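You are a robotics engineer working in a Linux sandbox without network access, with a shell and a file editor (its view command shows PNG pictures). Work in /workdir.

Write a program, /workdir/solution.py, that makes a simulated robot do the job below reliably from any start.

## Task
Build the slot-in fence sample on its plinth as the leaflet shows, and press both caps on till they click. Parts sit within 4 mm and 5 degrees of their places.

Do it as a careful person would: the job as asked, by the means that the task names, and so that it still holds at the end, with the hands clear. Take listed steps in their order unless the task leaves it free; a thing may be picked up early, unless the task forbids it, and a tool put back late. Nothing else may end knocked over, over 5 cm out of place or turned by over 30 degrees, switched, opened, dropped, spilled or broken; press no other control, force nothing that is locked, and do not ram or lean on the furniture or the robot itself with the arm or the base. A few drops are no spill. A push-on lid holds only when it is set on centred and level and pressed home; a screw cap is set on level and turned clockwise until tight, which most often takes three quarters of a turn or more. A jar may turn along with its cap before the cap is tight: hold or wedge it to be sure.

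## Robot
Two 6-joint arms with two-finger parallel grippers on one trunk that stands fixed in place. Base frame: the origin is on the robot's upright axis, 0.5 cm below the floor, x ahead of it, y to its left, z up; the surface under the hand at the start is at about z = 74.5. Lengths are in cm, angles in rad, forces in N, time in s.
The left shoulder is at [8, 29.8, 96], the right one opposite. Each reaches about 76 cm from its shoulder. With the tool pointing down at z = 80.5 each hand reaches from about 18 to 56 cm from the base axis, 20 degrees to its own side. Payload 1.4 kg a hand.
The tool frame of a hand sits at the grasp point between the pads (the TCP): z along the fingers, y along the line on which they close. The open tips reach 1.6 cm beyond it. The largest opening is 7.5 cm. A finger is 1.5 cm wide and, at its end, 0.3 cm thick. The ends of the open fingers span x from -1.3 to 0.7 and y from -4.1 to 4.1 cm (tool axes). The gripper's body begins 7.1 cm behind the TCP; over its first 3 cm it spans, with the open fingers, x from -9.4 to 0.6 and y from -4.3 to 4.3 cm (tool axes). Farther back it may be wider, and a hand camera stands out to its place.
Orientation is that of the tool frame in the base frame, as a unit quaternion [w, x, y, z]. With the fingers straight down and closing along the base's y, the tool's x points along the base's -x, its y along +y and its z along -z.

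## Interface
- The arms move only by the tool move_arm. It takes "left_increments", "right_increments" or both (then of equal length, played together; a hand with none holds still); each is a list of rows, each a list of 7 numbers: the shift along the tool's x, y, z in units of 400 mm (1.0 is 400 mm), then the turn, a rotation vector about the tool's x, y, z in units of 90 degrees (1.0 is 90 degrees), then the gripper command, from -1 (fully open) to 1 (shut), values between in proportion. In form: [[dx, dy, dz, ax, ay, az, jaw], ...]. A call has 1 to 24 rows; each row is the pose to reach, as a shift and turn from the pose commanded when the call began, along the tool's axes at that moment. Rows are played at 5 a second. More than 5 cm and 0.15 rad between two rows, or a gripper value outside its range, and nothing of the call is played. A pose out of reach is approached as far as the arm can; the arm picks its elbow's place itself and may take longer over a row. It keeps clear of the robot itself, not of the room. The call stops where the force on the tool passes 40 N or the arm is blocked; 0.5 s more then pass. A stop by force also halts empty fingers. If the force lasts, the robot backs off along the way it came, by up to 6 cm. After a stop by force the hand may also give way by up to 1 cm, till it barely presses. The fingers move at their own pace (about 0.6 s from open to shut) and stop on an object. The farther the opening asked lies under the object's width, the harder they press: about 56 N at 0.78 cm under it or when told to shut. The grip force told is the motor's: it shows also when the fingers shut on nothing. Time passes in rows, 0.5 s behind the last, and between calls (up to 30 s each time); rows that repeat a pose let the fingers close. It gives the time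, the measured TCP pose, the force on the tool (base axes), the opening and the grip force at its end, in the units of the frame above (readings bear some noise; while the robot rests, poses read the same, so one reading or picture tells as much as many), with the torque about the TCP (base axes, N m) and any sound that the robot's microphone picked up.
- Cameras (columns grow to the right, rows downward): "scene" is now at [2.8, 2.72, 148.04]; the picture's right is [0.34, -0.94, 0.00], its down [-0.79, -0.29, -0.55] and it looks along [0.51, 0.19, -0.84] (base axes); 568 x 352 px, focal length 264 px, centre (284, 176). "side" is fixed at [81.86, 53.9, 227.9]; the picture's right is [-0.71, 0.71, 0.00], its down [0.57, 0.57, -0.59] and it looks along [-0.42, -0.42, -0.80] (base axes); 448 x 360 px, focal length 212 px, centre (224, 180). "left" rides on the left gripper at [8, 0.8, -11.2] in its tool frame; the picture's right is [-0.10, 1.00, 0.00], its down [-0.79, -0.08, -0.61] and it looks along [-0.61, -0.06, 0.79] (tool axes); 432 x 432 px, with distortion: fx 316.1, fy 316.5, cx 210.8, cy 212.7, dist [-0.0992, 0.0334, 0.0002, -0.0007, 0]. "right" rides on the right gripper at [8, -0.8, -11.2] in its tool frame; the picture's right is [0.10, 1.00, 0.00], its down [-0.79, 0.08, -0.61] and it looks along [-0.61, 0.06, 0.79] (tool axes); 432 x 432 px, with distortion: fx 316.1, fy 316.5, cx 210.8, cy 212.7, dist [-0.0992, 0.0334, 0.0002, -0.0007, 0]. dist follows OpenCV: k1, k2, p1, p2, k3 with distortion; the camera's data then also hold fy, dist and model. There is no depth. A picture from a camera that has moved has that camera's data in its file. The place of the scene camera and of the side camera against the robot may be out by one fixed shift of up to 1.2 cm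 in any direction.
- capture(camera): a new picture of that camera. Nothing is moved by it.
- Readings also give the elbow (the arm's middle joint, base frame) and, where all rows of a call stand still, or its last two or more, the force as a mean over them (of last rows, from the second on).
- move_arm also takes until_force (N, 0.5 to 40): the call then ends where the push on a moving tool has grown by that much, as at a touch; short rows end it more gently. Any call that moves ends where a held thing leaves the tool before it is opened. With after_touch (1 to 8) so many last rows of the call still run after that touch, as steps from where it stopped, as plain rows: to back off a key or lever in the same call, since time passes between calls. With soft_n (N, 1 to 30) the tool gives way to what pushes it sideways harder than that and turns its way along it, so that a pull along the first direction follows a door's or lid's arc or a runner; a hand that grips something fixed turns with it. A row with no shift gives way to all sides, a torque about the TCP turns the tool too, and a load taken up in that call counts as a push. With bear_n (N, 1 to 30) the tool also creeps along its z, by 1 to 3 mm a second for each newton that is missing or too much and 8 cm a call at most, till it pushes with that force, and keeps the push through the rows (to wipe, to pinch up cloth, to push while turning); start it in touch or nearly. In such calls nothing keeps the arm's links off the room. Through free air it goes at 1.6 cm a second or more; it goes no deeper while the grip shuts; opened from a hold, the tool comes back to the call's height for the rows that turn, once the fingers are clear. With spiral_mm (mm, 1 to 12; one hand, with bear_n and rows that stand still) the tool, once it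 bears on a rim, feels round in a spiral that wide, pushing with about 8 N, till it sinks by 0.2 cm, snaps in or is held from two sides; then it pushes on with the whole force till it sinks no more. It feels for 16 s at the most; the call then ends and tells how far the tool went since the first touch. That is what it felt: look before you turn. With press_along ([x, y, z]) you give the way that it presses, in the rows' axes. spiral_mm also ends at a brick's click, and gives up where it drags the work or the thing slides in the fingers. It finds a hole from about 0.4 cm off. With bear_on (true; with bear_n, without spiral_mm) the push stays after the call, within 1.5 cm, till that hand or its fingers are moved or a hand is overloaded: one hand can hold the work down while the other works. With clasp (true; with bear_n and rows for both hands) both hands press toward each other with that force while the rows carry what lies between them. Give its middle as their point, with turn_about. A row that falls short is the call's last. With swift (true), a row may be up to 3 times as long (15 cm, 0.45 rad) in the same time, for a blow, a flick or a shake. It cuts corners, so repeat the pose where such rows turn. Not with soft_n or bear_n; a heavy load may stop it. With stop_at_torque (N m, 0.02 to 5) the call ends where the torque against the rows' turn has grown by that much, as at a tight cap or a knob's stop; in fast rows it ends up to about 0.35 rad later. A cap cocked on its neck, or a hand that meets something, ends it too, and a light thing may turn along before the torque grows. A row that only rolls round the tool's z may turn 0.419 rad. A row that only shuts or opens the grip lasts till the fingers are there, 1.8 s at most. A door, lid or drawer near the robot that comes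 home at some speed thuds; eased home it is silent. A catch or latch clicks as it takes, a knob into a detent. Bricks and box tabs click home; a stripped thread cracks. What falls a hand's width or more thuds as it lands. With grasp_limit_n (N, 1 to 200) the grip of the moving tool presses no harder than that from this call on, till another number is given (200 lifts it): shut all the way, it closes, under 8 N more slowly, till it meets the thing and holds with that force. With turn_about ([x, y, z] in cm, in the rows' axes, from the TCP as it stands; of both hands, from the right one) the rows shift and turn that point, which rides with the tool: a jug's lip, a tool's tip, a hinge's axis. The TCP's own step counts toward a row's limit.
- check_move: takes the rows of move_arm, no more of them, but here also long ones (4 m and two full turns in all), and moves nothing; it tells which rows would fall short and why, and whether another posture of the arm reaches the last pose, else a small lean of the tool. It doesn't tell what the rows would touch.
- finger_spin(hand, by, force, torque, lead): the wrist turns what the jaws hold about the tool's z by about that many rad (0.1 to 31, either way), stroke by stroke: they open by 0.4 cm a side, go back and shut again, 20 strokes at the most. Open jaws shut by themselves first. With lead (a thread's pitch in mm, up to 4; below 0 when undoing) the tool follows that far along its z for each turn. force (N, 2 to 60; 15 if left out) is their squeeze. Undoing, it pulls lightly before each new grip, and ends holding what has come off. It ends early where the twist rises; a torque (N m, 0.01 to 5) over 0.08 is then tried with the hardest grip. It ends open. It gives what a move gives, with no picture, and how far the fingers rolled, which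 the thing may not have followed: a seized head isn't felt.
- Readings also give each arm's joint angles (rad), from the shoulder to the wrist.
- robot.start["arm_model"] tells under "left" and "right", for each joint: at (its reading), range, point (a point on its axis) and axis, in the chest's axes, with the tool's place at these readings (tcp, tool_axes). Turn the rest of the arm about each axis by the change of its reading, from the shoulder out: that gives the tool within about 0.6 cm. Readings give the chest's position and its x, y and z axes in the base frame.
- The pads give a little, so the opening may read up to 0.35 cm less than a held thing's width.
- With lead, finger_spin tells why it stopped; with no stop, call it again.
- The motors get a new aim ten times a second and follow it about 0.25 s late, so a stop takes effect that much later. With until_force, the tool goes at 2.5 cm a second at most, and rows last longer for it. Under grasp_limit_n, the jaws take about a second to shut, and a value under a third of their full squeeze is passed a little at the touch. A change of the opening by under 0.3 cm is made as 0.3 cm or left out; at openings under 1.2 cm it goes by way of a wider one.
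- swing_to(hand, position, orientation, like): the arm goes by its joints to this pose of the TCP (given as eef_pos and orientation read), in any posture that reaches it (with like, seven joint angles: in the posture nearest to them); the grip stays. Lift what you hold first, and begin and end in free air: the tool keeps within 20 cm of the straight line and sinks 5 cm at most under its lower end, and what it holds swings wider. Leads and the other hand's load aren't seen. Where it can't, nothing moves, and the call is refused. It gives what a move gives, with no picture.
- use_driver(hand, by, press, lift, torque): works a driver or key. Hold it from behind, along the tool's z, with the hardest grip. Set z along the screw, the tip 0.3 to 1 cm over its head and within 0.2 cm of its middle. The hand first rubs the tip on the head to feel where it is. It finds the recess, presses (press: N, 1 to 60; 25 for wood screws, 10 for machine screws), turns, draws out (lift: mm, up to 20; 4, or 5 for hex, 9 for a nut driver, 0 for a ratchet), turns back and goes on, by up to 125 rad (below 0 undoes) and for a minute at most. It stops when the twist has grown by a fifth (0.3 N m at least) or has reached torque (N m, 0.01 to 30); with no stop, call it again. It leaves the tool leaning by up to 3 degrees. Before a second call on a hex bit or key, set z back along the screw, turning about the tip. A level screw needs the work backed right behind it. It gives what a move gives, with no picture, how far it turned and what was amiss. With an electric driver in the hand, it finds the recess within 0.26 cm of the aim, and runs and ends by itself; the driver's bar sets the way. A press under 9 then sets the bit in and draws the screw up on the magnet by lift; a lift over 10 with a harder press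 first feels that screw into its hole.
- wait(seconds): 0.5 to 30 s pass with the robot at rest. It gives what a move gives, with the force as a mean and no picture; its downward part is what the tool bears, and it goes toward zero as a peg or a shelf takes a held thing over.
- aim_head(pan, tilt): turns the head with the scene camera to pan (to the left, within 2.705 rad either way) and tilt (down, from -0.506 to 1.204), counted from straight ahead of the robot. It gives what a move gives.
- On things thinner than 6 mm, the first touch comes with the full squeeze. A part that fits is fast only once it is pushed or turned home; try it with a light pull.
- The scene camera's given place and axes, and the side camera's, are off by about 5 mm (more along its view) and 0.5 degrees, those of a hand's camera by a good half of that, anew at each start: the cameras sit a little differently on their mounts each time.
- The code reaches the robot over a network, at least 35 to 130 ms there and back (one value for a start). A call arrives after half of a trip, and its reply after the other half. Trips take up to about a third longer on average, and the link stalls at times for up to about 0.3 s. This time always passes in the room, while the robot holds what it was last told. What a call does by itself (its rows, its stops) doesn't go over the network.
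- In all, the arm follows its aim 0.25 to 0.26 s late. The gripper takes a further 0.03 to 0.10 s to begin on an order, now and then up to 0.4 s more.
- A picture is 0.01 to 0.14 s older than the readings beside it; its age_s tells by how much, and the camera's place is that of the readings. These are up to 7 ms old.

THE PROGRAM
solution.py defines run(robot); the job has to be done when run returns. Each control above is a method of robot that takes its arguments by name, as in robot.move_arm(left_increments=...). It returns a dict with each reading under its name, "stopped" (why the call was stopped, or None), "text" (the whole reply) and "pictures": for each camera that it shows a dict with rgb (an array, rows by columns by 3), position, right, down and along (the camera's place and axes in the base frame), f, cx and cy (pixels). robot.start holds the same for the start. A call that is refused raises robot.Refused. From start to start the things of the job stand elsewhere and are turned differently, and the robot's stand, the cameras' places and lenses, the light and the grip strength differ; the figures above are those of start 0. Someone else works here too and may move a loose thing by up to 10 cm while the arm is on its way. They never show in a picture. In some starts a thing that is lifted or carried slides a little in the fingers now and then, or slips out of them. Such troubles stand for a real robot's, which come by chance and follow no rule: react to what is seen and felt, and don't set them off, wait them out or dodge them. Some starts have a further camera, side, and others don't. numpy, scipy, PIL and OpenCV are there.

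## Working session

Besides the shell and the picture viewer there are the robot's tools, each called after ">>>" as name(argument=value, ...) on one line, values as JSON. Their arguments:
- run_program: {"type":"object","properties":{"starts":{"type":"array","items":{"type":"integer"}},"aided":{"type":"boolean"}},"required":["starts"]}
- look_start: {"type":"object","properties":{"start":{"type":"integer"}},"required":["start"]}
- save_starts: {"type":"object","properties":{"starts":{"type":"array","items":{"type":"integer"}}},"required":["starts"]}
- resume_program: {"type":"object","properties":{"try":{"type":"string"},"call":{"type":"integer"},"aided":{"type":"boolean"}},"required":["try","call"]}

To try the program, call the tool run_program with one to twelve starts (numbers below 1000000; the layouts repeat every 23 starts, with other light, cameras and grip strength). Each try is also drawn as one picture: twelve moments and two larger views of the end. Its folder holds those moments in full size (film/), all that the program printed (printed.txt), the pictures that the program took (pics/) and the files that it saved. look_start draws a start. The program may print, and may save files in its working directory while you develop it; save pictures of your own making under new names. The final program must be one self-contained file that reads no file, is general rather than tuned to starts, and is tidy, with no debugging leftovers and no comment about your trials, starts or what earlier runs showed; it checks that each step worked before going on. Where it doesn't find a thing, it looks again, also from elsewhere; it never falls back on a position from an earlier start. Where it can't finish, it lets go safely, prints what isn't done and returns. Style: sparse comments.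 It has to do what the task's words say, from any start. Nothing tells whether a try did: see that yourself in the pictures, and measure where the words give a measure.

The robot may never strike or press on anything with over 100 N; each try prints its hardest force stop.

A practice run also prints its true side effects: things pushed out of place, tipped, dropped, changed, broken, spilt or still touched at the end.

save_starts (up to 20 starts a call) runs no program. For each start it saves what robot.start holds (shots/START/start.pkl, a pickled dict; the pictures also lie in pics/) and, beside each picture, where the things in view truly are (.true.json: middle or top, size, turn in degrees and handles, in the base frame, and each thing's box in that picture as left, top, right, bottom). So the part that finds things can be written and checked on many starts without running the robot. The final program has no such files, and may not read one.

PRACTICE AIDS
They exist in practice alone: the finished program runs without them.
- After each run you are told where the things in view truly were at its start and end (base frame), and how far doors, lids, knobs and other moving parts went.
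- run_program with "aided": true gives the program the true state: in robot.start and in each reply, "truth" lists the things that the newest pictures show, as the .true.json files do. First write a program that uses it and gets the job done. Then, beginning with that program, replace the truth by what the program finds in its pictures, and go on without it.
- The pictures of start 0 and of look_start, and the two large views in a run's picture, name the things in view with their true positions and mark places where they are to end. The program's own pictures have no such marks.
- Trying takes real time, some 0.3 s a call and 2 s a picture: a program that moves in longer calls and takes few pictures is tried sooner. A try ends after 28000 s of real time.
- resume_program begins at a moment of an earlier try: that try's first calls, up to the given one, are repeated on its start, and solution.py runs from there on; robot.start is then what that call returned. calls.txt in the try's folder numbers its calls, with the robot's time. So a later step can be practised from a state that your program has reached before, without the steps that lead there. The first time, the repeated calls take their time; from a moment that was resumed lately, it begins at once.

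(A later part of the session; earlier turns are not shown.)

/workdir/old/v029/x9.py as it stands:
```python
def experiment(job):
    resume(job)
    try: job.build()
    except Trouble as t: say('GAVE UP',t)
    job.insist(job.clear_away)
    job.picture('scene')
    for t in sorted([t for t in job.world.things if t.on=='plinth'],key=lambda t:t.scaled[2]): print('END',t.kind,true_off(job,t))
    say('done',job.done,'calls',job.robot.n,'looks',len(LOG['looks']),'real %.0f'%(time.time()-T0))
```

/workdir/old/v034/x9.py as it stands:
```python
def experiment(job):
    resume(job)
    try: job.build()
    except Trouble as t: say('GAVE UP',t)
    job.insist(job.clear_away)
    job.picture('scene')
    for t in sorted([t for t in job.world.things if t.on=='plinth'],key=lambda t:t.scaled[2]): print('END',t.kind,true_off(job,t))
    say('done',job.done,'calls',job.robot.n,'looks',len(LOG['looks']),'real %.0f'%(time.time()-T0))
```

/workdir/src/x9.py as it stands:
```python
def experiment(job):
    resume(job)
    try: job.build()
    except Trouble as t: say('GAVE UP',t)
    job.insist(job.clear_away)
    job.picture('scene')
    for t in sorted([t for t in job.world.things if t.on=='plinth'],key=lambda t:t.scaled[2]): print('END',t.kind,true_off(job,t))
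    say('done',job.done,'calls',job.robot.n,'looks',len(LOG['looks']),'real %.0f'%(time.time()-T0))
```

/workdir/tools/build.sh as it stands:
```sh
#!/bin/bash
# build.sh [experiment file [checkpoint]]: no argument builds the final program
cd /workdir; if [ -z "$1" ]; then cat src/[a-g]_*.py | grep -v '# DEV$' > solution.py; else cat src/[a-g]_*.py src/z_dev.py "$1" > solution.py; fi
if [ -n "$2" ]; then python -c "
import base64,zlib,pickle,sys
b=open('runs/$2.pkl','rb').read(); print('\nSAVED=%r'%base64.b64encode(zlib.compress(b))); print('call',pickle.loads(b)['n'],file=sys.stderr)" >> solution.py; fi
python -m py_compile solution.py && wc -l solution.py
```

```bash
cd /workdir && cat src/d_motion.py
```

```text
# ---------------------------------------------------------------- moving

STIFFNESS = np.array([80., 80., 80., 10., 10., 10.])
FRICTION = np.array([.004, .007, .007, .009, .008, .006])
LOCAL_LAG = np.array([.0015, .002, .002, .004, .002, .002])
WEIGHTS = {'post': 2.4, 'rail': 1., 'larch': .6, 'teal': .6, 'cap': .4}
LEVERS = np.array([1., 1., .8, .5, .4, .3])
SHAKE = np.linspace([2.2, 2., -2., 3., 3., 3.], [.9, .9, -.9, 1., 1., 1.], 14) * (-1) ** np.arange(14)[:, None]


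class Trouble(Exception):
    """A step did not go as it should."""


class NoViewpoint(Trouble):
    """A camera cannot be brought to where it would see what is asked."""


def read_pose(reply, hand):
    w, x, y, z = reply[hand + '_orientation']
    return pose(reply[hand + '_eef_pos'], Rotation.from_quat([x, y, z, w]).as_matrix())


def in_steps(hand, postures, step, swing):
    """Fills in postures between the given ones, so that the tool moves and turns by no more than this in a step."""
    out = []
    for a, b in zip(postures, postures[1:]):
        for n in itertools.count(1):
            T = tool_at(hand, np.linspace(a, b, n + 1))
            moved, turned = gap(T[:-1], T[1:])
            if moved.max() <= step and turned.max() <= swing:
                break
        out += list(np.linspace(a, b, n + 1)[1:])
    return np.array(out)


def part_balls(thing, T, size):
    half = thing.shape.half * size
    radius = np.sort(half)[:2].mean() if thing.kind != 'cap' else half[2]
    centres = grid(*[np.linspace(-max(h - radius, 0), max(h - radius, 0), int(np.ceil(h / radius * 1.3 - .6))) for h in half])
    return np.c_[apply(T, centres), np.full(len(centres), radius * 1.15)]


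def laden_balls(world, hand):
    balls, held = hand_balls(hand, world.opening[hand] if world.held(hand) else FULL_OPEN), world.held(hand)
    return np.r_[balls, part_balls(held, world.local(held), world.size)] if held else balls


class Space:
    """The room that one arm has among all that is known; `others` are postures of the other arm to keep clear of."""

    def __init__(self, world, hand, others=(), skip=(), balls=None, apart=.5):
        self.hand, self.table, self.apart = hand, world.table, apart
        self.balls = laden_balls(world, hand) if balls is None else balls
        self.boxes = world.fixtures + [box for t in world.known() if t not in skip and t.on not in SIDE for box in world.boxes(t)]
        self.others = [arm_balls(OTHER[hand], q, laden_balls(world, OTHER[hand])) for q in others]

    def clearance(self, q, floor=0.):
        centres, radii = arm_balls(self.hand, q, self.balls)
        d, n = centres[..., 2] - self.table + floor, len(self.balls)
        for own in (centres[..., n:n + 3, :], radii[n]), (shoulder(self.hand)[None], 7.):
            d[..., :n] = np.minimum(d[..., :n], ball_distance(centres[..., :n, :], *own))
        for T, half in self.boxes:
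            d = np.minimum(d, box_distance(centres, T, half))
        for other in self.others:
            d = np.minimum(d, ball_distance(centres, *other) - self.apart)
        return (d - radii).min(-1)

    def route(self, start, goal, margin, rng):
        """Postures that lead from start to goal, found by growing a tree from either end; None if there are none."""
        ends = np.array([start, goal])
        allowed = self.clearance(ends) - .1

        def free(a, b):
            Q = np.linspace(a, b, 2 + int(norm((b - a) * LEVERS) / .025))
            need = np.minimum(margin, (allowed + 4 * norm((Q[:, None] - ends) * LEVERS, axis=-1)).min(1))
            solved, room = solve(self.hand, tool_at(self.hand, Q))
            return (room > -.02).all() and abs(solved - Q).max() < .01 and (self.clearance(Q) > need).all()

        def grow(tree, target, limit):
            way = min(tree, key=lambda way: norm((way[-1] - target) * LEVERS))
            q = way[-1] + (target - way[-1]) * min(1, limit / (norm((target - way[-1]) * LEVERS) + 1e-9))
            if free(way[-1], q):
                tree.append(way + [q])
                return tree[-1]

        if free(start, goal):
            return [start, goal]
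        trees = [[start]], [[goal]]
        for k in range(900):
            target = ends[rng.integers(2)] + rng.normal(0, rng.choice([.15, .4, .8]), 6)
            near = grow(trees[k % 2], target.clip(LIMITS[:, 0] + .05, LIMITS[:, 1] - .05), .3)
            far = near and grow(trees[1 - k % 2], near[-1], 9.)
            if far:
                way = (far + near[-2::-1]) if k % 2 else (near + far[-2::-1])
                short = way[:1]
                while len(way) > 1:
                    way = way[next(j for j in range(len(way) - 1, 0, -1) if j == 1 or free(way[0], way[j])):]
                    short.append(way[0])
                return short
        return None


class Lag:
    """Learns how far each joint stays behind its command, through friction, its own weight and the load's."""

    def __init__(self):
        ones, weights = np.ones(6), np.array(list(WEIGHTS.values()))
        self.x = np.r_[np.tile(np.r_[FRICTION, .05 * ones, 0 * ones, 0 * ones], 2), weights]
        self.P = np.diag(np.r_[np.tile(np.r_[.4 * FRICTION, .04 * ones, .03 * ones, .001 * ones], 2), .1 * weights + .4] ** 2)

    def terms(self, hand, q, way, load):
        A, first, sag = np.zeros((6, len(self.x))), 24 * (hand == 'right'), weight_torques(hand, q) / STIFFNESS
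        A[:, first:first + 24] = np.hstack([np.diag(way), np.diag(way * abs(sag)), np.diag(sag), np.eye(6)])
        if load:
            A[:, 48 + list(WEIGHTS).index(load[0])] = torques(hand, q, [(6, load[1], UP)]) / STIFFNESS
        return A

    def expect(self, *case):
        return self.terms(*case) @ self.x

    def forget(self, hand):
        """Drops what held only near the posture that the arm is leaving."""
        local = np.arange(18, 24) + 24 * (hand == 'right')
        self.x[local] = self.P[local] = self.P[:, local] = 0
        self.P[local, local] = LOCAL_LAG ** 2

    def learn(self, lag, noise, joints, *case):
        A = self.terms(*case)[joints]
        miss, S = lag[joints] - A @ self.x, A @ self.P @ A.T
        S += np.diag(np.maximum(noise ** 2, miss ** 2 / 4 - S.diagonal()))
        K = self.P @ A.T @ inv(S)
        self.x, self.P = self.x + K @ miss, self.P - K @ A @ self.P


class Body:
    """Moves the arms to true poses, allowing for their errors and for their soft, sticking joints."""

    def __init__(self, robot, world):
        self.robot, self.world, self.rng, self.lag = robot, world, np.random.default_rng(0), Lag()
        self.clicks = 0
        self.take(robot.start)
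        self.aim, self.unsure = dict(world.q), set(SIDE)
        self.jaw, self.way = {hand: -1. for hand in SIDE}, {hand: np.zeros(6) for hand in SIDE}

    def take(self, reply):
        self.reply = reply
        self.clicks += any(sound in str(reply.get('heard')) for sound in ('snap', 'click'))
        for hand in SIDE:
            self.world.moved(hand, np.delete(reply[hand + '_joint angles'], 2))
            self.world.opening[hand] = reply[hand + '_opening']

    def load(self, hand):
        held = self.world.held(hand)
        return held and (held.kind, self.world.local(held)[:3, 3])

    def strain(self, hand, q, push):
        """How far the joints give when the held part, or else the fingertips, push down with this force."""
        load = self.load(hand)
        return torques(hand, q, [(6, load[1] if load else TIP * UP, -push * UP)]) / STIFFNESS if push else 0.

    def anchor(self, hand):
        """Rows count from the commanded pose, which is not told. Commanding a pose outright makes it known."""
        q = self.world.q[hand] + self.lag.expect(hand, self.world.q[hand], self.way[hand], self.load(hand))
        T = tool_at(hand, q)
        far, turned = gap(T, tool_at(hand, self.aim[hand]))
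        if hand not in self.unsure and far < .6 and turned < .022:
            return
        print('  anchor', hand, hand in self.unsure, '%.2f %.3f' % (far, turned))  # DEV
        try:
            self.take(self.robot.swing_to(hand=hand, position=T[:3, 3].tolist(), like=np.insert(q, 2, 0).tolist(),
                                          orientation=np.roll(Rotation.from_matrix(T[:3, :3]).as_quat(), 1).tolist()))
        except self.robot.Refused:
            return
        self.aim[hand] = q
        self.unsure.discard(hand)

    def play(self, hand, aims):
        """Commands these postures row by row."""
        aims = in_steps(hand, [self.aim[hand], *aims], 4.8, .14)
        for first in range(0, len(aims), 24):
            part = aims[first:first + 24]
            D = inv(tool_at(hand, self.aim[hand])) @ tool_at(hand, part)
            rows = np.c_[D[:, :3, 3] / 40, rotvec(D[:, :3, :3]) / QUARTER, np.full(len(D), self.jaw[hand])]
            try:
                self.take(self.robot.move_arm(**{hand + '_increments': rows.tolist()}))
            except self.robot.Refused as refusal:
                raise Trouble(f'a move was refused: {refusal}')
            self.aim[hand] = part[-1]
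            if self.reply['stopped'] or any(hand + ' hand' in key for key in self.reply):
                self.aim, self.unsure = dict(self.world.q), set(SIDE)
                raise Trouble(self.reply['stopped'] or f'the {hand} arm fell short')
            if any(self.emptied(either) for either in SIDE):
                raise Trouble('a part has slipped out')

    def emptied(self, hand):
        return self.world.held(hand) and self.world.opening[hand] < 1.

    def follow(self, hand, postures, push=None):
        """Goes through true postures, aiming each joint beyond its goal by its lag. `push`: N downward, when in touch."""
        w, load, aims = self.world, self.load(hand), []
        at, way, run = w.posture(hand), self.way[hand], np.zeros(6)
        for q, force in zip(postures, np.zeros(len(postures)) + (0. if push is None else push)):
            step = np.where(abs(q - at) > .002, q - at, 0)
            run = np.where(step * run < 0, step, run + step)
            way, at = np.where(step, np.sign(step), way), at + step
            error = w.joint_error(hand, q) + w.get((hand, 'backlash')) * np.where(run, way - w.way[hand], 0)
            aims.append(q - error + self.lag.expect(hand, q, way, load) + self.strain(hand, q, force))
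        self.way[hand] = way
        self.play(hand, aims + aims[-1:])
        w.way[hand] = np.where(abs(run) > .008, way, w.way[hand])
        if push is None and abs(run).max() > .015:
            self.lag.learn(self.aim[hand] - w.q[hand], .0045, abs(run) > .015, hand, at, way, load)

    def carry(self, hand, postures):
        """Goes through free air and feels whether the held part catches, as a post does that has slid down."""
        held = self.world.held(hand)
        for some in postures[:, None] if held and held.kind == 'post' else [postures]:
            self.follow(hand, some)
            far, turned = gap(self.world.frame(hand), tool_at(hand, some[-1]))
            if held and (far > 1. or turned > .04): print('  behind %.2f %.3f' % (far, turned))  # DEV
            if held and (far > 1.8 or turned > .07):
                raise Trouble(f'the {held.kind} has caught on something')

    def straight(self, hand, poses, step):
        poses, path = [self.world.frame(hand), *poses], []
        for A, B in zip(poses, poses[1:]):
            far, turned = gap(A, B)
            path += list(between(A, B, 1 + int(max(far, turned * 16) / step)))
        Q, room = solve(hand, np.array(path))
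        if room.min() < -.02:
            raise Trouble('a straight move is out of reach')
        return Q

    def line(self, hand, *poses, step=1.5, push=None):
        postures = self.straight(hand, poses, step)
        self.carry(hand, postures) if push is None else self.follow(hand, postures, push)

    def settle(self, hand, T, push=None):
        """Goes to a pose close by with a fading shake, which leaves each joint in the middle of its friction."""
        w, q, load, still = self.world, self.straight(hand, [T], 9.)[-1], self.load(hand), np.zeros(6)
        rest = self.lag.expect(hand, q, still, load)
        friction = np.maximum(self.lag.expect(hand, q, still + 1, load) - rest, FRICTION / 2)
        aim = q - w.joint_error(hand, q) + rest + self.strain(hand, q, push)
        self.way[hand] = still
        self.play(hand, [*(aim + SHAKE * friction), aim])
        if push is None:
            self.lag.learn(aim - w.q[hand], .0014, still == 0, hand, q, still, load)

    def travel(self, hand, goal, space, margin):
        """Goes round all that is in the way. False if no way is found."""
        way = space.route(self.world.posture(hand), goal, margin, self.rng)
        if way is None:
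            return False
        self.anchor(hand)
        self.lag.forget(hand)
        step = 3. if self.world.held(hand) else 4.
        legs = [in_steps(hand, leg, step, step / 30) for leg in zip(way, way[1:])]
        self.carry(hand, np.concatenate([np.r_[leg, leg[-1:]] for leg in legs]))
        self.anchor(hand)
        return True

    def spread(self, hand, width):
        """Sets the opening for the moves to come."""
        self.jaw[hand] = float(np.clip(1 - 2 * width / FULL_OPEN, -1, 1))

    def grip(self, hand, width):
        self.spread(hand, width)
        self.play(hand, [self.aim[hand]] * 2)
        return self.world.opening[hand]
```

```bash
cd /workdir && cat src/e_skill.py src/f_find.py
```

```text
# ---------------------------------------------------------------- looking, picking up and handing over

PARKED = {'left': np.array([-1.4, -.2, 1.7, 1.2, QUARTER, 0]), 'right': np.array([-1.1, -.2, 1.7, 1.2, QUARTER, 0])}
WAITING = {'left': np.array([-.5, 0, 1.4, .9, QUARTER, 0]), 'right': np.array([.5, 0, 1.4, .9, QUARTER, 0])}
LYING_DOUBT = np.array([.25, .25, .01, .001, .001, .03])
HELD_DOUBT = np.array([.15, .02, .15, .004, .02, .004])
SPARE = 1.8


def cramp(room):
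    return 4 * np.maximum(.25 - room, 0) + 15 * np.maximum(.1 - room, 0)


def grips(kind, size):
    """All the ways to hold a part: tool poses in its frame, their costs, and its width between the fingers."""
    half, out = SHAPES[kind].half * size, []
    for close, enter, free in itertools.permutations(range(3)):
        if kind == 'cap' and enter == 2:
            ways = grid([1], range(-180, 180, 10), (-1.2, 0, 1.2))
        elif kind != 'cap' and free == half.argmax():
            ways = grid((1, -1), range(-50, 51, 10), np.arange(-3, 4) * (2.8 if kind == 'post' else 2))
        else:
            continue
        for (side, lean, along), flip in itertools.product(ways, (1, -1)):
            z, y = -side * np.eye(3)[enter], flip * np.eye(3)[close]
            pinch = along * size * np.eye(3)[free] + (half[enter] - (.7 if kind == 'cap' else .8)) * z
            T = pose(pinch, np.c_[np.cross(y, z), y, z] @ turn(1, deg(lean))) @ pose([-.15, 0, .45 - TIP])
            cost = .02 * along ** 2 + (lean / 70) ** 2
            if kind == 'cap':  # The soft wrist presses best from right above.
                cost = .3 * abs(apply(T, .7 * UP)[free]) + .15 * max(abs(apply(T, -WRIST_TO_TCP - LINK * UP)[free]) - 16, 0)
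            out.append((T, cost, 2 * half[close]))
    poses, costs, widths = map(np.array, zip(*out))
    body = hand_balls('left', 0.)[FINGER_BALLS:]
    clear = (box_distance(apply(poses, body[:, :3]), np.eye(4), half) - body[:, 3]).min(1) > 1.2
    return poses[clear], costs[clear], widths[clear]


class Worker:
    def __init__(self, robot):
        self.robot, self.rng = robot, np.random.default_rng(0)
        self.world = w = World(table=74.)
        self.body = Body(robot, w)
        for hand in SIDE:
            w.mount[hand] = inv(read_pose(robot.start, hand)) @ View(w, hand, robot.start['pictures'][hand]).given

    def posts(self):
        return sorted([t for t in self.world.known('post') if t.on == 'plinth'], key=lambda t: t.scaled[0])

    def picture(self, camera):
        return View(self.world, camera, self.robot.capture(camera=camera)['pictures'][camera])

    def spot(self, view, thing):
        """Fits a part. One that has shifted in the fingers calls for a new plan."""
        before, found = self.world.local(thing), view.refind(thing) if thing.on in SIDE else view.fit(thing)
        far, turned = gap(before, self.world.local(thing))
        if thing.on in SIDE and (far > 2. or turned > deg(12)):
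            raise Trouble(f'the {thing.kind} has shifted in the fingers')
        return found

    def glance(self, camera, but=None):
        """Takes a picture and gets its bearings from the plinth and its posts."""
        w, view = self.world, self.picture(camera)
        w.loosen(w.plinth, [.02, .02, 0, 0, 0, .0005])
        if w.plinth.on and view.fit(w.plinth, least=24) is False:
            view.fit_moved(w.plinth, 3 * LYING_DOUBT, need=.85, least=100)
        for post in self.posts():
            if post is not but:
                view.fit(post, least=24)
        return view

    def go(self, hand, T, margin=2.5):
        """Travels to a tool pose or a posture."""
        w, space = self.world, Space(self.world, hand, [self.world.posture(OTHER[hand])])
        q, room = w.reach(hand, T) if np.ndim(T) == 2 else (T, 1)
        margins = (margin, margin / 2, .6) if room > -.02 and space.clearance(q) > -.7 else ()
        if not any(self.body.travel(hand, q, space, least) for least in margins):
            print('go', hand, room, space.clearance(q), space.clearance(w.posture(hand)))  # DEV
            raise Trouble(f'the {hand} arm finds no free way')

    def park(self, *hands):
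        for hand in hands:
            q = (WAITING if self.world.held(hand) else PARKED)[hand]
            if norm(self.world.posture(hand) - q) > .2:
                self.go(hand, q)

    def make_way(self, hand, postures):
        """Moves this arm toward its parking place till it is well clear of these postures of the other arm."""
        w = self.world
        way = np.linspace(w.posture(hand), PARKED[hand], 12)
        postures = [*np.linspace(w.posture(OTHER[hand]), postures[0], 4)[1:-1], *postures]
        clear = (Space(w, hand, postures, skip=w.things).clearance(way, 9.) > 3.5) & (Space(w, hand).clearance(way) > 1.5)
        if not clear[0]:
            self.go(hand, way[clear.argmax()] if clear.any() else PARKED[hand])

    def viewpoints(self, hand, points, side, distance, spread=.3, margin=2.5, bonus=None, own=(), others=()):
        """Postures from which the hand's camera sees the points, best first; `side` points from them to the camera."""
        w, rng, n = self.world, self.rng, 20000
        away = unit(unit(side) + spread * rng.normal(size=(n, 3)) * rng.choice([1, 1, 2.2], (n, 1)))
        far = distance * np.exp(.2 * rng.normal(size=n))
        R = tool_axes(heading(-away), np.arccos(away[:, 2]), rng.uniform(-np.pi, np.pi, n))
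        R = R @ rot([0, .3, 0] + rng.normal(size=(n, 3)) * [.25, .1, 0])
        tool = pose(points.mean(0) + far[:, None] * away - R @ w.mount[hand][:3, 3], R)
        Q, room = w.reach(hand, tool)
        Q, tool, away, far = (each[room > .06] for each in (Q, tool, away, far))
        p = apply(inv(tool @ w.mount[hand]), points)
        across, down = (p[..., k] / np.maximum(p[..., 2], 1) for k in (0, 1))
        seen = (abs(across) < .58) & (down > -.58) & ((down < -.17) | (abs(across) < .17) & (down < .2))
        screens = [(inv(w.place(t) @ pose(R=w.size * np.eye(3))), t.shape.solids) for t in w.known() if t not in own]
        for T, solids in screens + [(inv(T), solids) for T, solids in arm_solids(w, OTHER[hand])]:
            eyes = apply(T, apply(tool, w.mount[hand][:3, 3]))
            seen &= ~np.array([crossed(point, eyes, solids, .1) for point in apply(T, points)]).T
        score = 4 * seen.mean(1) - norm(away - unit(side), axis=1) / spread / 3 - abs(np.log(far / distance))
        score += bonus(Q) if bonus else -.1 * norm((Q - w.posture(hand)) * LEVERS, axis=1)
        space = Space(w, hand, [w.posture(OTHER[hand]), *others], apart=2.)
        for some in np.array_split(Q[np.argsort(-score)], len(Q) // 60 + 1):
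            yield from some[space.clearance(some) > margin]

    def face(self, hand, points, side, distance, margin=2.5, **options):
        """Brings the hand's camera to where it sees the points."""
        w = self.world
        if not w.held(hand):
            self.body.spread(hand, FULL_OPEN)
        for q in itertools.islice(self.viewpoints(hand, points, side, distance, margin=margin, **options), 4):
            if self.body.travel(hand, q, Space(w, hand, [w.posture(OTHER[hand])]), margin):
                return
        raise NoViewpoint('there is no place to look from')

    def calibrate(self, hand):
        """Looks at the plinth from unlike postures, which tells the errors of the arm and of its camera."""
        w, used = self.world, []

        def unlike(Q):
            return min(len(used), 1) * .8 * norm(Q[:, None] - np.array(used or [Q[0]]), axis=-1).min(1).clip(max=1.3)

        for _ in range(11):
            points = apply(w.place(w.plinth), w.size * grid((-13, 0, 13), (-4, 4), [3]))
            side = unit(shoulder(hand) - points.mean(0)) + UP
            self.face(hand, points, side, 32, margin=3. if used else 5., spread=.6 if used else .2, bonus=unlike, own=[w.plinth])
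            if self.picture(hand).fit(w.plinth, need=.7):
                used.append(w.posture(hand))
            if len(used) == 7:
                return self.park(hand)
        raise Trouble('the plinth is not made out by the ' + hand + ' camera')

    def rate(self, hand, thing, holds, widths, course):
        """What it costs to bring a part through these poses with each grip, the hand coming or going at the last."""
        w, tools = self.world, np.array(course)[:, None] @ holds
        Q, room = w.reach(hand, np.r_[tools, tools[-1:] @ pose(-5 * UP)])
        room, free = room.min(0), np.zeros(len(holds))
        for width in np.unique(widths):
            some, balls = (widths == width) & (room > .03), hand_balls(hand, width + SPARE)
            balls[:, 3] += np.clip(-.1 * balls[:, 2], 0, .5)
            space = Space(w, hand, skip=[thing], balls=balls)
            free[some] = np.where(space.clearance(Q[:, some]).min(0) > .02, space.clearance(Q[:, some], 1.).min(0), 0)
        return np.where(free > .2, cramp(room) + np.maximum(1 - free, 0), np.inf)

    def meeting(self, thing, giver, holds, widths, first, final):
        """The cheapest hand-over: its cost, the two grips, and where the part is held for it."""
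        w, rng, taker, n = self.world, self.rng, OTHER[giver], 2500
        pairs = grid(*[np.argsort(cost)[:min(70, np.isfinite(cost).sum())] for cost in (first, final)]).astype(int).reshape(-1, 2)
        best, tried = (np.inf,), 0
        for a, b in sorted(pairs, key=lambda pair: first[pair[0]] + final[pair[1]]):
            if first[a] + final[b] > best[0] or tried > 40:
                break
            A, B = hand_balls(giver, widths[a] + SPARE), hand_balls(taker, widths[b] + SPARE)
            D = pose(grid([0], [0], (0, 2, 4, 0, 0))) @ inv(holds[a]) @ holds[b] @ pose(grid([0], [0], (0, 0, 0, -2, -4)))
            apart = (ball_distance(apply(D, B[:, :3]), A[:, :3], A[:, 3]) - B[:, 3]).min()
            if apart < .8:
                continue
            tried += 1
            T = w.place(w.plinth) @ pose(rng.uniform([-15, -26, 9], [30, -13, 22], (n, 3)), Rotation.random(n, rng).as_matrix())
            (Qa, room_a), (Qb, room_b) = (w.reach(hand, np.array([T @ holds[k], T @ holds[k] @ pose(-7 * UP)]))
                                          for hand, k in ((giver, a), (taker, b)))
            room = np.minimum(room_a, room_b).min(0)
            way = norm((Qa[0] - solve(giver, w.place(thing) @ holds[a])[0]) * LEVERS, axis=1)
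            cost = first[a] + final[b] + max(1.5 - apart, 0) + 3 * np.maximum(.3 - room, 0) + .3 * way
            for k in [k for k in np.argsort(cost) if room[k] > .08 and cost[k] < best[0]][:12]:
                sides = ((giver, Qa, Qb, np.r_[A, part_balls(thing, inv(holds[a]), w.size)]), (taker, Qb, Qa, B))
                bodies = [arm_balls(hand, Q[0, k], balls[FINGER_BALLS:len(B)]) for hand, Q, _, balls in sides]
                if min(Space(w, hand, skip=[thing], balls=balls).clearance(Q[:, k]).min() for hand, Q, _, balls in sides) > 2.5 \
                        and (ball_distance(bodies[0][0], *bodies[1]) - bodies[0][1]).min() > 1.5:
                    best = cost[k], a, b, T[k]
                    break
        return best

    def take(self, thing, hand, hold, width, back, tip=np.eye(4)):
        """Closes in on a part in stages, looking at each, and grips it. `tip` is how it tips as the fingers shut."""
        w, body = self.world, self.body
        doubt = HELD_DOUBT if thing.on in SIDE else LYING_DOUBT
        body.spread(hand, FULL_OPEN)
        for stage, distance in enumerate(back):
            T = w.place(thing) @ tip @ hold @ pose(-distance * UP)
            self.go(hand, T) if stage == 0 else body.line(hand, T, step=2.5)
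            body.spread(hand, width + SPARE + 2 * abs(tip[1, 2]))
            w.loosen(thing, doubt, .6 * (stage == 0))
            if not self.spot(self.glance(hand, thing), thing):
                raise Trouble(f'the {thing.kind} is not where it was')
        body.line(hand, *w.place(thing) @ tip @ hold @ pose(grid([0], [0], (-1, -.5, -.2, 0))), step=1.)
        at = inv(w.frame(hand)) @ w.place(thing) @ tip
        opening = body.grip(hand, 0)
        print('  took', thing.kind, hand, 'off', (hold @ at)[:3, 3], 'opening', opening, width)  # DEV
        if not -.5 < opening - width < .25:
            raise Trouble(f'the grip missed the {thing.kind}')
        k = abs(at[1, :3]).argmax()
        at = pose(R=rot(np.cross(at[:3, k] * np.sign(at[1, k]), Y))) @ at
        w.put(thing, hand, pose(at[:3, 3] * [1, 0, 1], at[:3, :3]), [.2, .08, .2, .01, .025, .01])

    def pick(self, thing, hand, hold, width, tip):
        w, T = self.world, self.world.place(thing) @ tip @ hold
        far, fitted = np.arange(5, 14), thing.on == 'plinth'
        Q, room = w.reach(hand, T @ pose(-far[:, None] * UP))
        last = max(np.cumprod((room > .03) & (Space(w, hand, skip=[thing]).clearance(Q) > 1)).sum() - 1, 0)
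        self.make_way(OTHER[hand], [Q[last], solve(hand, T)[0]])
        self.take(thing, hand, hold, width, (far[last], 5 if thing.kind == 'post' else 4), tip)
        self.lift_clear(hand) if fitted else self.body.line(hand, shifted(w.frame(hand), 4 * UP))

    def lift_clear(self, hand):
        """Lifts the held part free in short steps with a shake, so that no post is drawn along."""
        w, T = self.world, self.world.frame(hand)
        for height in np.arange(1.2, 25, 1.2):
            if Space(w, hand).clearance(w.posture(hand)) > .7:
                break
            self.body.settle(hand, shifted(T, height * UP), push=0.)

    def tool_for(self, thing, T):
        return T @ inv(self.world.local(thing))

    def hand_over(self, thing, T, hold, width):
        w, giver, taker = self.world, thing.on, OTHER[thing.on]
        self.make_way(taker, [solve(giver, self.tool_for(thing, T))[0]])
        self.go(giver, self.tool_for(thing, T))
        self.take(thing, taker, hold @ pose(.4 * UP * (thing.kind != 'cap')), width, (7, 4))
        self.body.grip(giver, w.opening[giver] + SPARE)
        self.body.line(giver, w.frame(giver) @ pose(-7 * UP))

    def fetch(self, thing, courses):
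        """Gets a part into a hand that can bring it along one of the courses or, failing that, into any hand."""
        w, T, plans = self.world, self.world.place(thing), []
        holds, costs, widths = grips(thing.kind, w.size)
        final = {hand: costs + np.min([self.rate(hand, thing, holds, widths, c) for c in courses], 0) for hand in SIDE}
        for angle in deg([0, 10, -10, 18, -18, 26, -26, 34, -34] if thing.kind in STACK and thing.on == 'table' else [0]):
            if min([plan[0] for plan in plans], default=np.inf) < 1.7 + 4 * abs(angle):
                break
            tip, shallow = pose(R=turn(0, angle)), holds @ pose(-3.2 * angle ** 2 * UP)
            tip[:3, 3] = T[2, :3] * ((abs((T @ tip)[2, :3]) - abs(T[2, :3])) @ thing.shape.half) * w.size
            for hand in SIDE:
                first = self.rate(hand, thing, shallow, widths + 2 * abs(tip[1, 2]), [shifted(T @ tip, 4 * UP), T @ tip])
                first += costs + 4 * abs(angle)
                direct = first + np.minimum(final[hand], 9.)
                plan = direct.min(), direct.argmin(), None, None
                if plan[0] > 2:
                    plan = min(plan, self.meeting(thing, hand, holds, widths, first + 1, final[OTHER[hand]]), key=lambda p: p[0])
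                if plan[0] < np.inf:
                    plans.append((*plan, (hand, shallow[plan[1]], widths[plan[1]], tip)))
        if not plans:
            raise Trouble(f'there is no way to take the {thing.kind}')
        cost, a, b, place, how = min(plans, key=lambda plan: plan[0])
        print('fetch', thing.kind, T[:3, 3], 'cost %.2f' % cost, how[0], 'tip %.0f' % np.degrees(np.arcsin(how[3][1, 2])), None if b is None else place[:3, 3])  # DEV
        self.pick(thing, *how)
        if b is not None:
            self.hand_over(thing, place, holds[b], widths[b])

    def best_course(self, thing, courses):
        w, hand = self.world, thing.on
        Q, room = w.reach(hand, self.tool_for(thing, np.array(courses)))
        free = Space(w, hand, balls=hand_balls(hand, w.opening[hand] + .7)).clearance(Q).min(1)
        costs = cramp(room.min(1)) + np.maximum(1.3 - free, 0) + .5 * self.rng.random(len(free)) * (thing.failures > 0)
        costs[(room.min(1) < 0) | (free < -.6)] = np.inf
        return costs.argmin() if costs.min() < np.inf else None


# ---------------------------------------------------------------- keeping track of the parts

WORKPLACE = np.array([50., 10.])
SHIFT_DOUBT = np.array([.25, .25, .01, .001, .001, .015])
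SWEEP = grid((48, 28, 66), (35, -15, 10, 55))


def nearer_hand(point):
    return 'left' if point[1] > 5 else 'right'


class Keeper(Worker):
    def __init__(self, robot):
        super().__init__(robot)
        self.ruled_out, self.scene, self.backdrop = [], None, None

    def loose(self, kind=None):
        return [t for t in self.world.known(kind) if t.on == 'table']

    def missing(self, kind=None):
        return [t for t in self.world.things if not t.on and kind in (None, t.kind)]

    def refuted(self, camera, kind, T):
        return sum((c, k) == (camera, kind) and norm(place - T[:3, 3]) < 6 for c, k, place in self.ruled_out) > 1

    def built(self, but_kind=None):
        return [t for t in self.world.things if 'plinth' in (t.kind, t.on) and t.kind != but_kind]

    def search(self, view, fallen=None):
        """Sets up a search of a picture; a fallen part is also sought in front of what is built."""
        return Search(view, self.backdrop if view.camera == 'scene' else None, [fallen, *self.built(fallen.kind)] if fallen else ())

    def seek(self, view):
        """Searches a picture for all that is missing and may stand or lie flat on the table."""
        w, search = self.world, self.search(view)
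        for kind in ('plinth', 'post', 'teal', 'larch', 'cap', 'rail'):
            centre = w.place(w.plinth)[:2, 3] if w.plinth.on else WORKPLACE
            for T in search.candidates(kind, centre, 55) if self.missing(kind) else ():
                if self.refuted(view.camera, kind, T):
                    continue
                thing = self.missing(kind)[0]
                if view.identify(thing, T):
                    search.cover(inv(view.seen_as(thing)), thing.shape.solids)
                print('  seek', kind, T[:3, 3], '%.2f' % search.score, thing.on, thing.on and w.place(thing)[2, :3])  # DEV
                if not self.missing(kind):
                    break
            if not w.plinth.on:
                return
            if kind == 'plinth' and view.camera == 'scene' and self.missing('post'):
                w.fixtures[2:] = [search.leaflet()]
            if kind == 'post':
                T, half = w.fixtures[2]
                search.cover(inv(T) @ view.eye(), [faces(CORNERS * half)])

    def survey(self):
        """With the arms out of the way, checks that nothing has been moved, and looks for whatever has."""
        w = self.world
        self.park(*[hand for hand in SIDE if not (w.held(hand) and w.plinth.on)])
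        self.scene, belief = self.picture('scene'), (w.x, w.P)
        for thing in self.loose():
            w.P = w.P.copy()
            w.loosen(thing, SHIFT_DOUBT)
            if self.scene.fit(thing, least=12) is False:
                print('GONE', thing.kind, w.place(thing)[:3, 3])  # DEV
                thing.on = None
            w.x, w.P = belief
        w.loosen(w.plinth, SHIFT_DOUBT)
        if self.missing():
            self.seek(self.scene)
        if not self.backdrop or all(t.on in ('table', 'plinth') for t in w.things):
            self.backdrop = Search(self.scene, before=self.built())

    def sweep(self):
        """Looks over the table with the hands' cameras, from above all that may stand there, till nothing is missing."""
        w = self.world
        for x, y in SWEEP:
            hand, points = nearer_hand((x, y)), grid((x - 9, x + 9), (y - 14, y, y + 14), [w.table])
            if not self.missing() or w.held(hand):
                continue
            self.park(OTHER[hand])
            self.face(hand, points, unit(shoulder(hand) - points.mean(0)) + 1.5 * UP, 42, margin=4.,
                      bonus=lambda Q: .3 * np.minimum(tool_at(hand, Q)[:, 2, 3] - w.table - 28, 0))
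            self.seek(self.glance(hand))

    def close_up(self, hand, thing, side):
        """A picture of the whole part, taken from a somewhat different side after each failure."""
        w, half = self.world, thing.shape.half * self.world.size
        side = side + self.rng.normal(size=3) * [.5, .5, 0] * (thing.failures > 0)
        own = [thing, w.plinth, *self.posts()] if thing.on == 'plinth' else [thing]
        self.face(hand, apply(w.place(thing), CORNERS * (half + 1.3)), side, 19 + half.max(), own=own, spread=.25)
        return self.glance(hand, thing)

    def inspect(self, thing):
        """Finds a loose part afresh from close by, and checks its neighbours."""
        w, place = self.world, self.world.place(thing)[:3, 3]
        hand, far = nearer_hand(place), self.search(self.scene, thing)
        view, thing.on = self.close_up(hand, thing, unit(shoulder(hand) - place) + UP), None
        near, belief = self.search(view, thing), (w.x, w.P)
        found = any(view.identify(thing, guess) for guess in self.search(view).candidates(thing.kind, place, 5))
        thing.on = 'table'
        found = found or view.fit(thing)
        likeness = view.likeness(thing) if found else -np.inf
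        T = far.fallen(thing.kind, [near]) if thing.failures or likeness < .8 else None
        found = T is not None and view.identify_fallen(thing, T, belief, likeness) or found
        if not found or thing.kind == 'post' and thing.at[2, 2] == 1 and view.grooves(thing) < .5:
            thing.on = None
            self.ruled_out.append((thing.found_by, thing.kind, place))
            self.seek(view)
            raise Trouble(f'the {thing.kind} is not where it was thought')
        print('inspect', thing.kind, w.place(thing)[:3, 3], w.place(thing)[2, :3], near_truth(self, thing), getattr(view, 'groove', ''))  # DEV
        for other in self.loose():
            if other not in (thing, w.plinth):
                view.fit(other, need=.65, least=30)

    def trace(self, thing):
        """Looks for a part that may have fallen onto or against something."""
        w, T = self.world, self.search(self.scene, thing).fallen(thing.kind)
        if T is not None and not self.refuted(None, thing.kind, T):
            w.put(thing, 'table', inv(w.frame('table')) @ T, LYING_DOUBT)
            thing.found_by = None
            self.inspect(thing)

    def put_down(self, thing):
        """Lays a held part on a free spot before the plinth."""
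        w, rng, hand, n = self.world, self.rng, thing.on, 12000
        tilt = rng.normal(size=(n, 3)) * {'post': 0, 'cap': [.3, .3, 0]}.get(thing.kind, [.4, 0, 0])
        R = turn(2, rng.uniform(-np.pi, np.pi, n)) @ rng.choice(STANCES[thing.kind], n) @ spun(thing.kind, rng.integers(4, size=n))
        T = pose(apply(w.place(w.plinth), rng.uniform([-30, -26, 0], [34, 0, 0], (n, 3))), R @ rot(tilt))
        T[:, 2, 3] += rest_height(thing.kind, T[:, :3, :3]) * w.size
        Q, room = w.reach(hand, self.tool_for(thing, np.array([T, shifted(T, 6 * UP)])))
        opened = hand_balls(hand, w.opening[hand] + SPARE)
        free = Space(w, hand, balls=np.r_[laden_balls(w, hand), opened]).clearance(Q[0], 5.)
        upright = abs(R[:, 2, 2]) / 2 if thing.kind in STACK else R[:, 2, 2]
        score = np.minimum(free, 4) - 2 * cramp(room.min(0)) - 4 * (tilt ** 2).sum(1) + upright - .03 * abs(T[:, 1, 3])
        k = (score - 20 * (Space(w, hand, balls=opened).clearance(Q[0]) < .2)).argmax()
        self.park(OTHER[hand])
        self.go(hand, self.tool_for(thing, shifted(T[k], 4 * UP)), 1.5)
        self.body.line(hand, self.tool_for(thing, T[k]), step=.8, push=1.5)
        w.put_on_table(thing, pose(T[k, :3, 3], R[k]), .8, .1)
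        self.let_go(hand)

    def let_go(self, hand, spare=SPARE):
        w, T = self.world, self.world.frame(hand)
        self.body.grip(hand, w.opening[hand] + spare)
        ways = np.array([T @ pose(-7 * UP), T @ pose(-4 * UP), shifted(T, 4 * UP), T])
        Q, room = w.reach(hand, ways)
        apart = Space(w, hand, [w.posture(OTHER[hand])], skip=w.things).clearance(Q, 9.)
        self.body.line(hand, next(iter(ways[(room > 0) & (apart >= min(apart[-1], 1.))]), T), step=2.)

    def lose(self, thing):
        thing.on = None

    def recover(self):
        """After a mishap, finds out what the hands still hold, and how, and draws them clear."""
        w, body = self.world, self.body
        body.take(self.robot.wait(seconds=1.5))
        for hand in SIDE:
            if body.emptied(hand):
                self.lose(w.held(hand))
            body.anchor(hand)
        for hand in SIDE:
            if not w.held(hand) and Space(w, hand, [w.posture(OTHER[hand])]).clearance(w.posture(hand)) < 2:
                self.let_go(hand)
        for thing in [t for t in w.things if t.on in SIDE]:
            w.loosen(thing, HELD_DOUBT, .4)
            eye, T = OTHER[thing.on], w.place(thing)
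            side, along = unit(shoulder(eye) - T[:3, 3]) + UP / 2, T[:3, thing.shape.half.argmax()]
            with contextlib.suppress(NoViewpoint):
                self.close_up(eye, thing, 1.5 * unit(side - .8 * (side @ along) * along)).refind(thing, in_full_view=True)
            print('examined', w.place(thing)[:3, 3], w.place(thing)[2, :3], near_truth(self, thing))  # DEV
            self.lift_clear(thing.on)
```

```bash
cd /workdir && export OMP_NUM_THREADS=1 && cat src/z_dev.py | head -90 && tools/build.sh src/x9.py && ls runs | sed 's/.*start//' | sort -n | uniq | tr '\n' ' '
```

```text
import pickle, copy, time, traceback
KIND={'fence plinth':'plinth','grooved post':'post','fence rail':'rail','larch slat':'larch','teal slat':'teal','pyramid cap':'cap'}
np.set_printoptions(precision=2,suppress=True,linewidth=220)
LOG=dict(looks=[],moves=[])
say=print; DEVF=open('dev.txt','w')
SHOWN=[0]
def flush():
    for k in range(SHOWN[0],len(LOG['looks'])):
        l=LOG['looks'][k]; say('  look',k,'@',l['n'],l['cam'][0],' '.join(l['notes'][:14]),file=DEVF,flush=True)
    SHOWN[0]=len(LOG['looks'])
def print(*a,**k): flush(); say(*a,file=DEVF,flush=True)
class Spy:
    def __init__(s,robot): s.r=robot; s.start=robot.start; s.Refused=robot.Refused; s.n=0; s.truth=[]
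    def __getattr__(s,name):
        def call(**kw):
            flush(); r=getattr(s.r,name)(**kw); s.n+=1
            if r.get('truth'): s.truth=r['truth']
            odd={k:v for k,v in r.items() if ' hand' in k or 'sound' in k or 'hear' in k}
            if r.get('stopped') or odd: print('   !',s.n,r.get('stopped'),odd)
            return r
        return call
_match=View.match
def match(s,thing,edges,*args):
    s.last=None; ok=_match(s,thing,edges,*args); a=s.last
    if a and hasattr(s,'fits'):
        s.fits.append((ok,{k:v for k,v in a.items() if k in('u','agree','found')})); s.notes.append('%s%s n%d s%.1f %.2f z%.0f'%('+' if (edges&thing.shape.ends).any() else '| '+thing.kind,'' if ok else '!',len(a['u']),a['sigma'],a['support'],a['z']))
    return ok
View.match=match
_picture=Worker.picture
def picture(s,camera):
    pic=s.robot.capture(camera=camera)['pictures'][camera]; v=View(s.world,camera,pic); v.fits=[]; v.notes=[]
    LOG['looks'].append(dict(n=s.robot.n,cam=camera,pic={**pic,'rgb':cv2.imencode('.jpg',pic['rgb'],[cv2.IMWRITE_JPEG_QUALITY,96,cv2.IMWRITE_JPEG_SAMPLING_FACTOR,cv2.IMWRITE_JPEG_SAMPLING_FACTOR_444])[1]},world=__import__('zlib').compress(pickle.dumps(state(s.world)),1),fits=v.fits,notes=v.notes,truth=s.robot.truth))
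    return v
Worker.picture=picture
def state(w): return dict(x=w.x,L=np.linalg.cholesky(w.P+1e-14*np.eye(len(w.x))).astype(np.float32),q=w.q,way=w.way,opening=w.opening,mount=w.mount,fixtures=w.fixtures,things=[{k:v for k,v in t.__dict__.items() if k!='shape'} for t in w.things])
def restore(w,d):
    for k,v in d.items():
        if k!='things': setattr(w,k,v)
    w.P=w.L.astype(float)@w.L.T.astype(float)
    for t,e in zip(w.things,d['things']): t.__dict__.update(e)
    return w
_play=Body.play
def play(s,hand,aims,**kw):
    q0=s.world.q[hand]; a0=s.aim[hand]
    try: _play(s,hand,aims,**kw)
    finally: LOG['moves'].append(dict(n=s.robot.n,h=hand,q0=q0,a0=a0,aims=np.array(aims),q=s.world.q[hand],way=s.way[hand],F=s.reply[hand+'_wrist_force'],kw=kw,op=s.world.opening[hand],expect=s.lag.expect(hand,s.world.posture(hand),s.way[hand],s.load(hand)),clock=s.reply['clock']))
Body.play=play
def save(job):
    pickle.dump(LOG,open('log.pkl','wb'))
T0=time.time()
def checkpoint(job,name):
    b=job.body
    pickle.dump(dict(world=state(job.world),body=dict(aim=b.aim,jaw=b.jaw,way=b.way,unsure=b.unsure),lag=b.lag.__dict__,n=job.robot.n,name=name,job=dict(done=job.done,ruled_out=job.ruled_out)),open(name+'.pkl','wb')); save(job); print('CHECKPOINT',name,job.robot.n,'clock',b.reply['clock'],'real %.0f'%(time.time()-T0))
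def resume(job):
    if 'SAVED' not in globals(): return None
    import base64,zlib
    d=pickle.loads(zlib.decompress(base64.b64decode(SAVED))); restore(job.world,d['world']); job.body.__dict__.update(d['body']); job.body.lag.__dict__.update(d['lag']); job.robot.n=d['n']; job.__dict__.update(d['job'])
    return d['name']
def off(job,thing,T):
    D=inv(T)@job.world.place(thing); return 'off mm %s deg %s'%(10*D[:3,3],np.degrees(rotvec(D[:3,:3])))
def near(job,thing):
    p=job.world.place(thing)[:3,3]; c=[t for t in job.robot.truth if KIND.get(t['name'])==thing.kind]
    if not c: return ''
    t=min(c,key=lambda t:norm(p-t['centre'])); return 'true %s y%s t%s'%(t['centre'],t['yaw'],t['tilt'])
near_truth=near
def truths(job,kind):
    return [(t['centre'],t['yaw'],t['tilt'],t['foot_top_z']) for t in job.robot.truth if KIND.get(t['name'])==kind]
def run(robot):
    spy=Spy(robot)
    if 'SAVED' in globals(): spy.start={**robot.start,'pictures':{h:dict(right=X,down=Y,along=UP,position=X,f=1,cx=0,cy=0,rgb=np.ones((9,9,3))) for h in SIDE}}
    job=Builder(spy)
    try: experiment(job)
    except Exception as e: traceback.print_exc(file=DEVF); DEVF.flush(); say('EXC',repr(e))
    save(job)
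def true_frame(job):
    c=[t for t in job.robot.truth if KIND.get(t['name'])=='plinth']
    if c: LOG['plinth']=c[0]
    t=LOG.get('plinth')
    return t and (pose([*t['centre'][:2],t['foot_top_z'][0]],turn(2,deg(t['yaw']))),t['size'][0]/34.1)
def true_off(job,thing):
    p=job.world.place(thing)[:3,3]; c=[t for t in job.robot.truth if KIND.get(t['name'])==thing.kind]; F=true_frame(job)
    if not c or not F: return ''
    t=min(c,key=lambda t:norm(p-t['centre']))
    return 'TRUE %s y%.0f t%s'%(np.round(10*(apply(inv(F[0]),np.array(t['centre']))-job.world.size*thing.scaled),1),np.degrees(wrap(deg(t['yaw'])-heading(F[0][:3,0]),QUARTER)),t['tilt'])
1984 solution.py
0 1 2 3 4 5 6 7 8 9 10 11 12 13 14 15 16 17 18 19 20 21 22 23 24 25 26 27 28 29 30 31 32 33 34 35 36 37 38 46 47 48 49 50 51 52 53 54 55 58 59 60 61 
```

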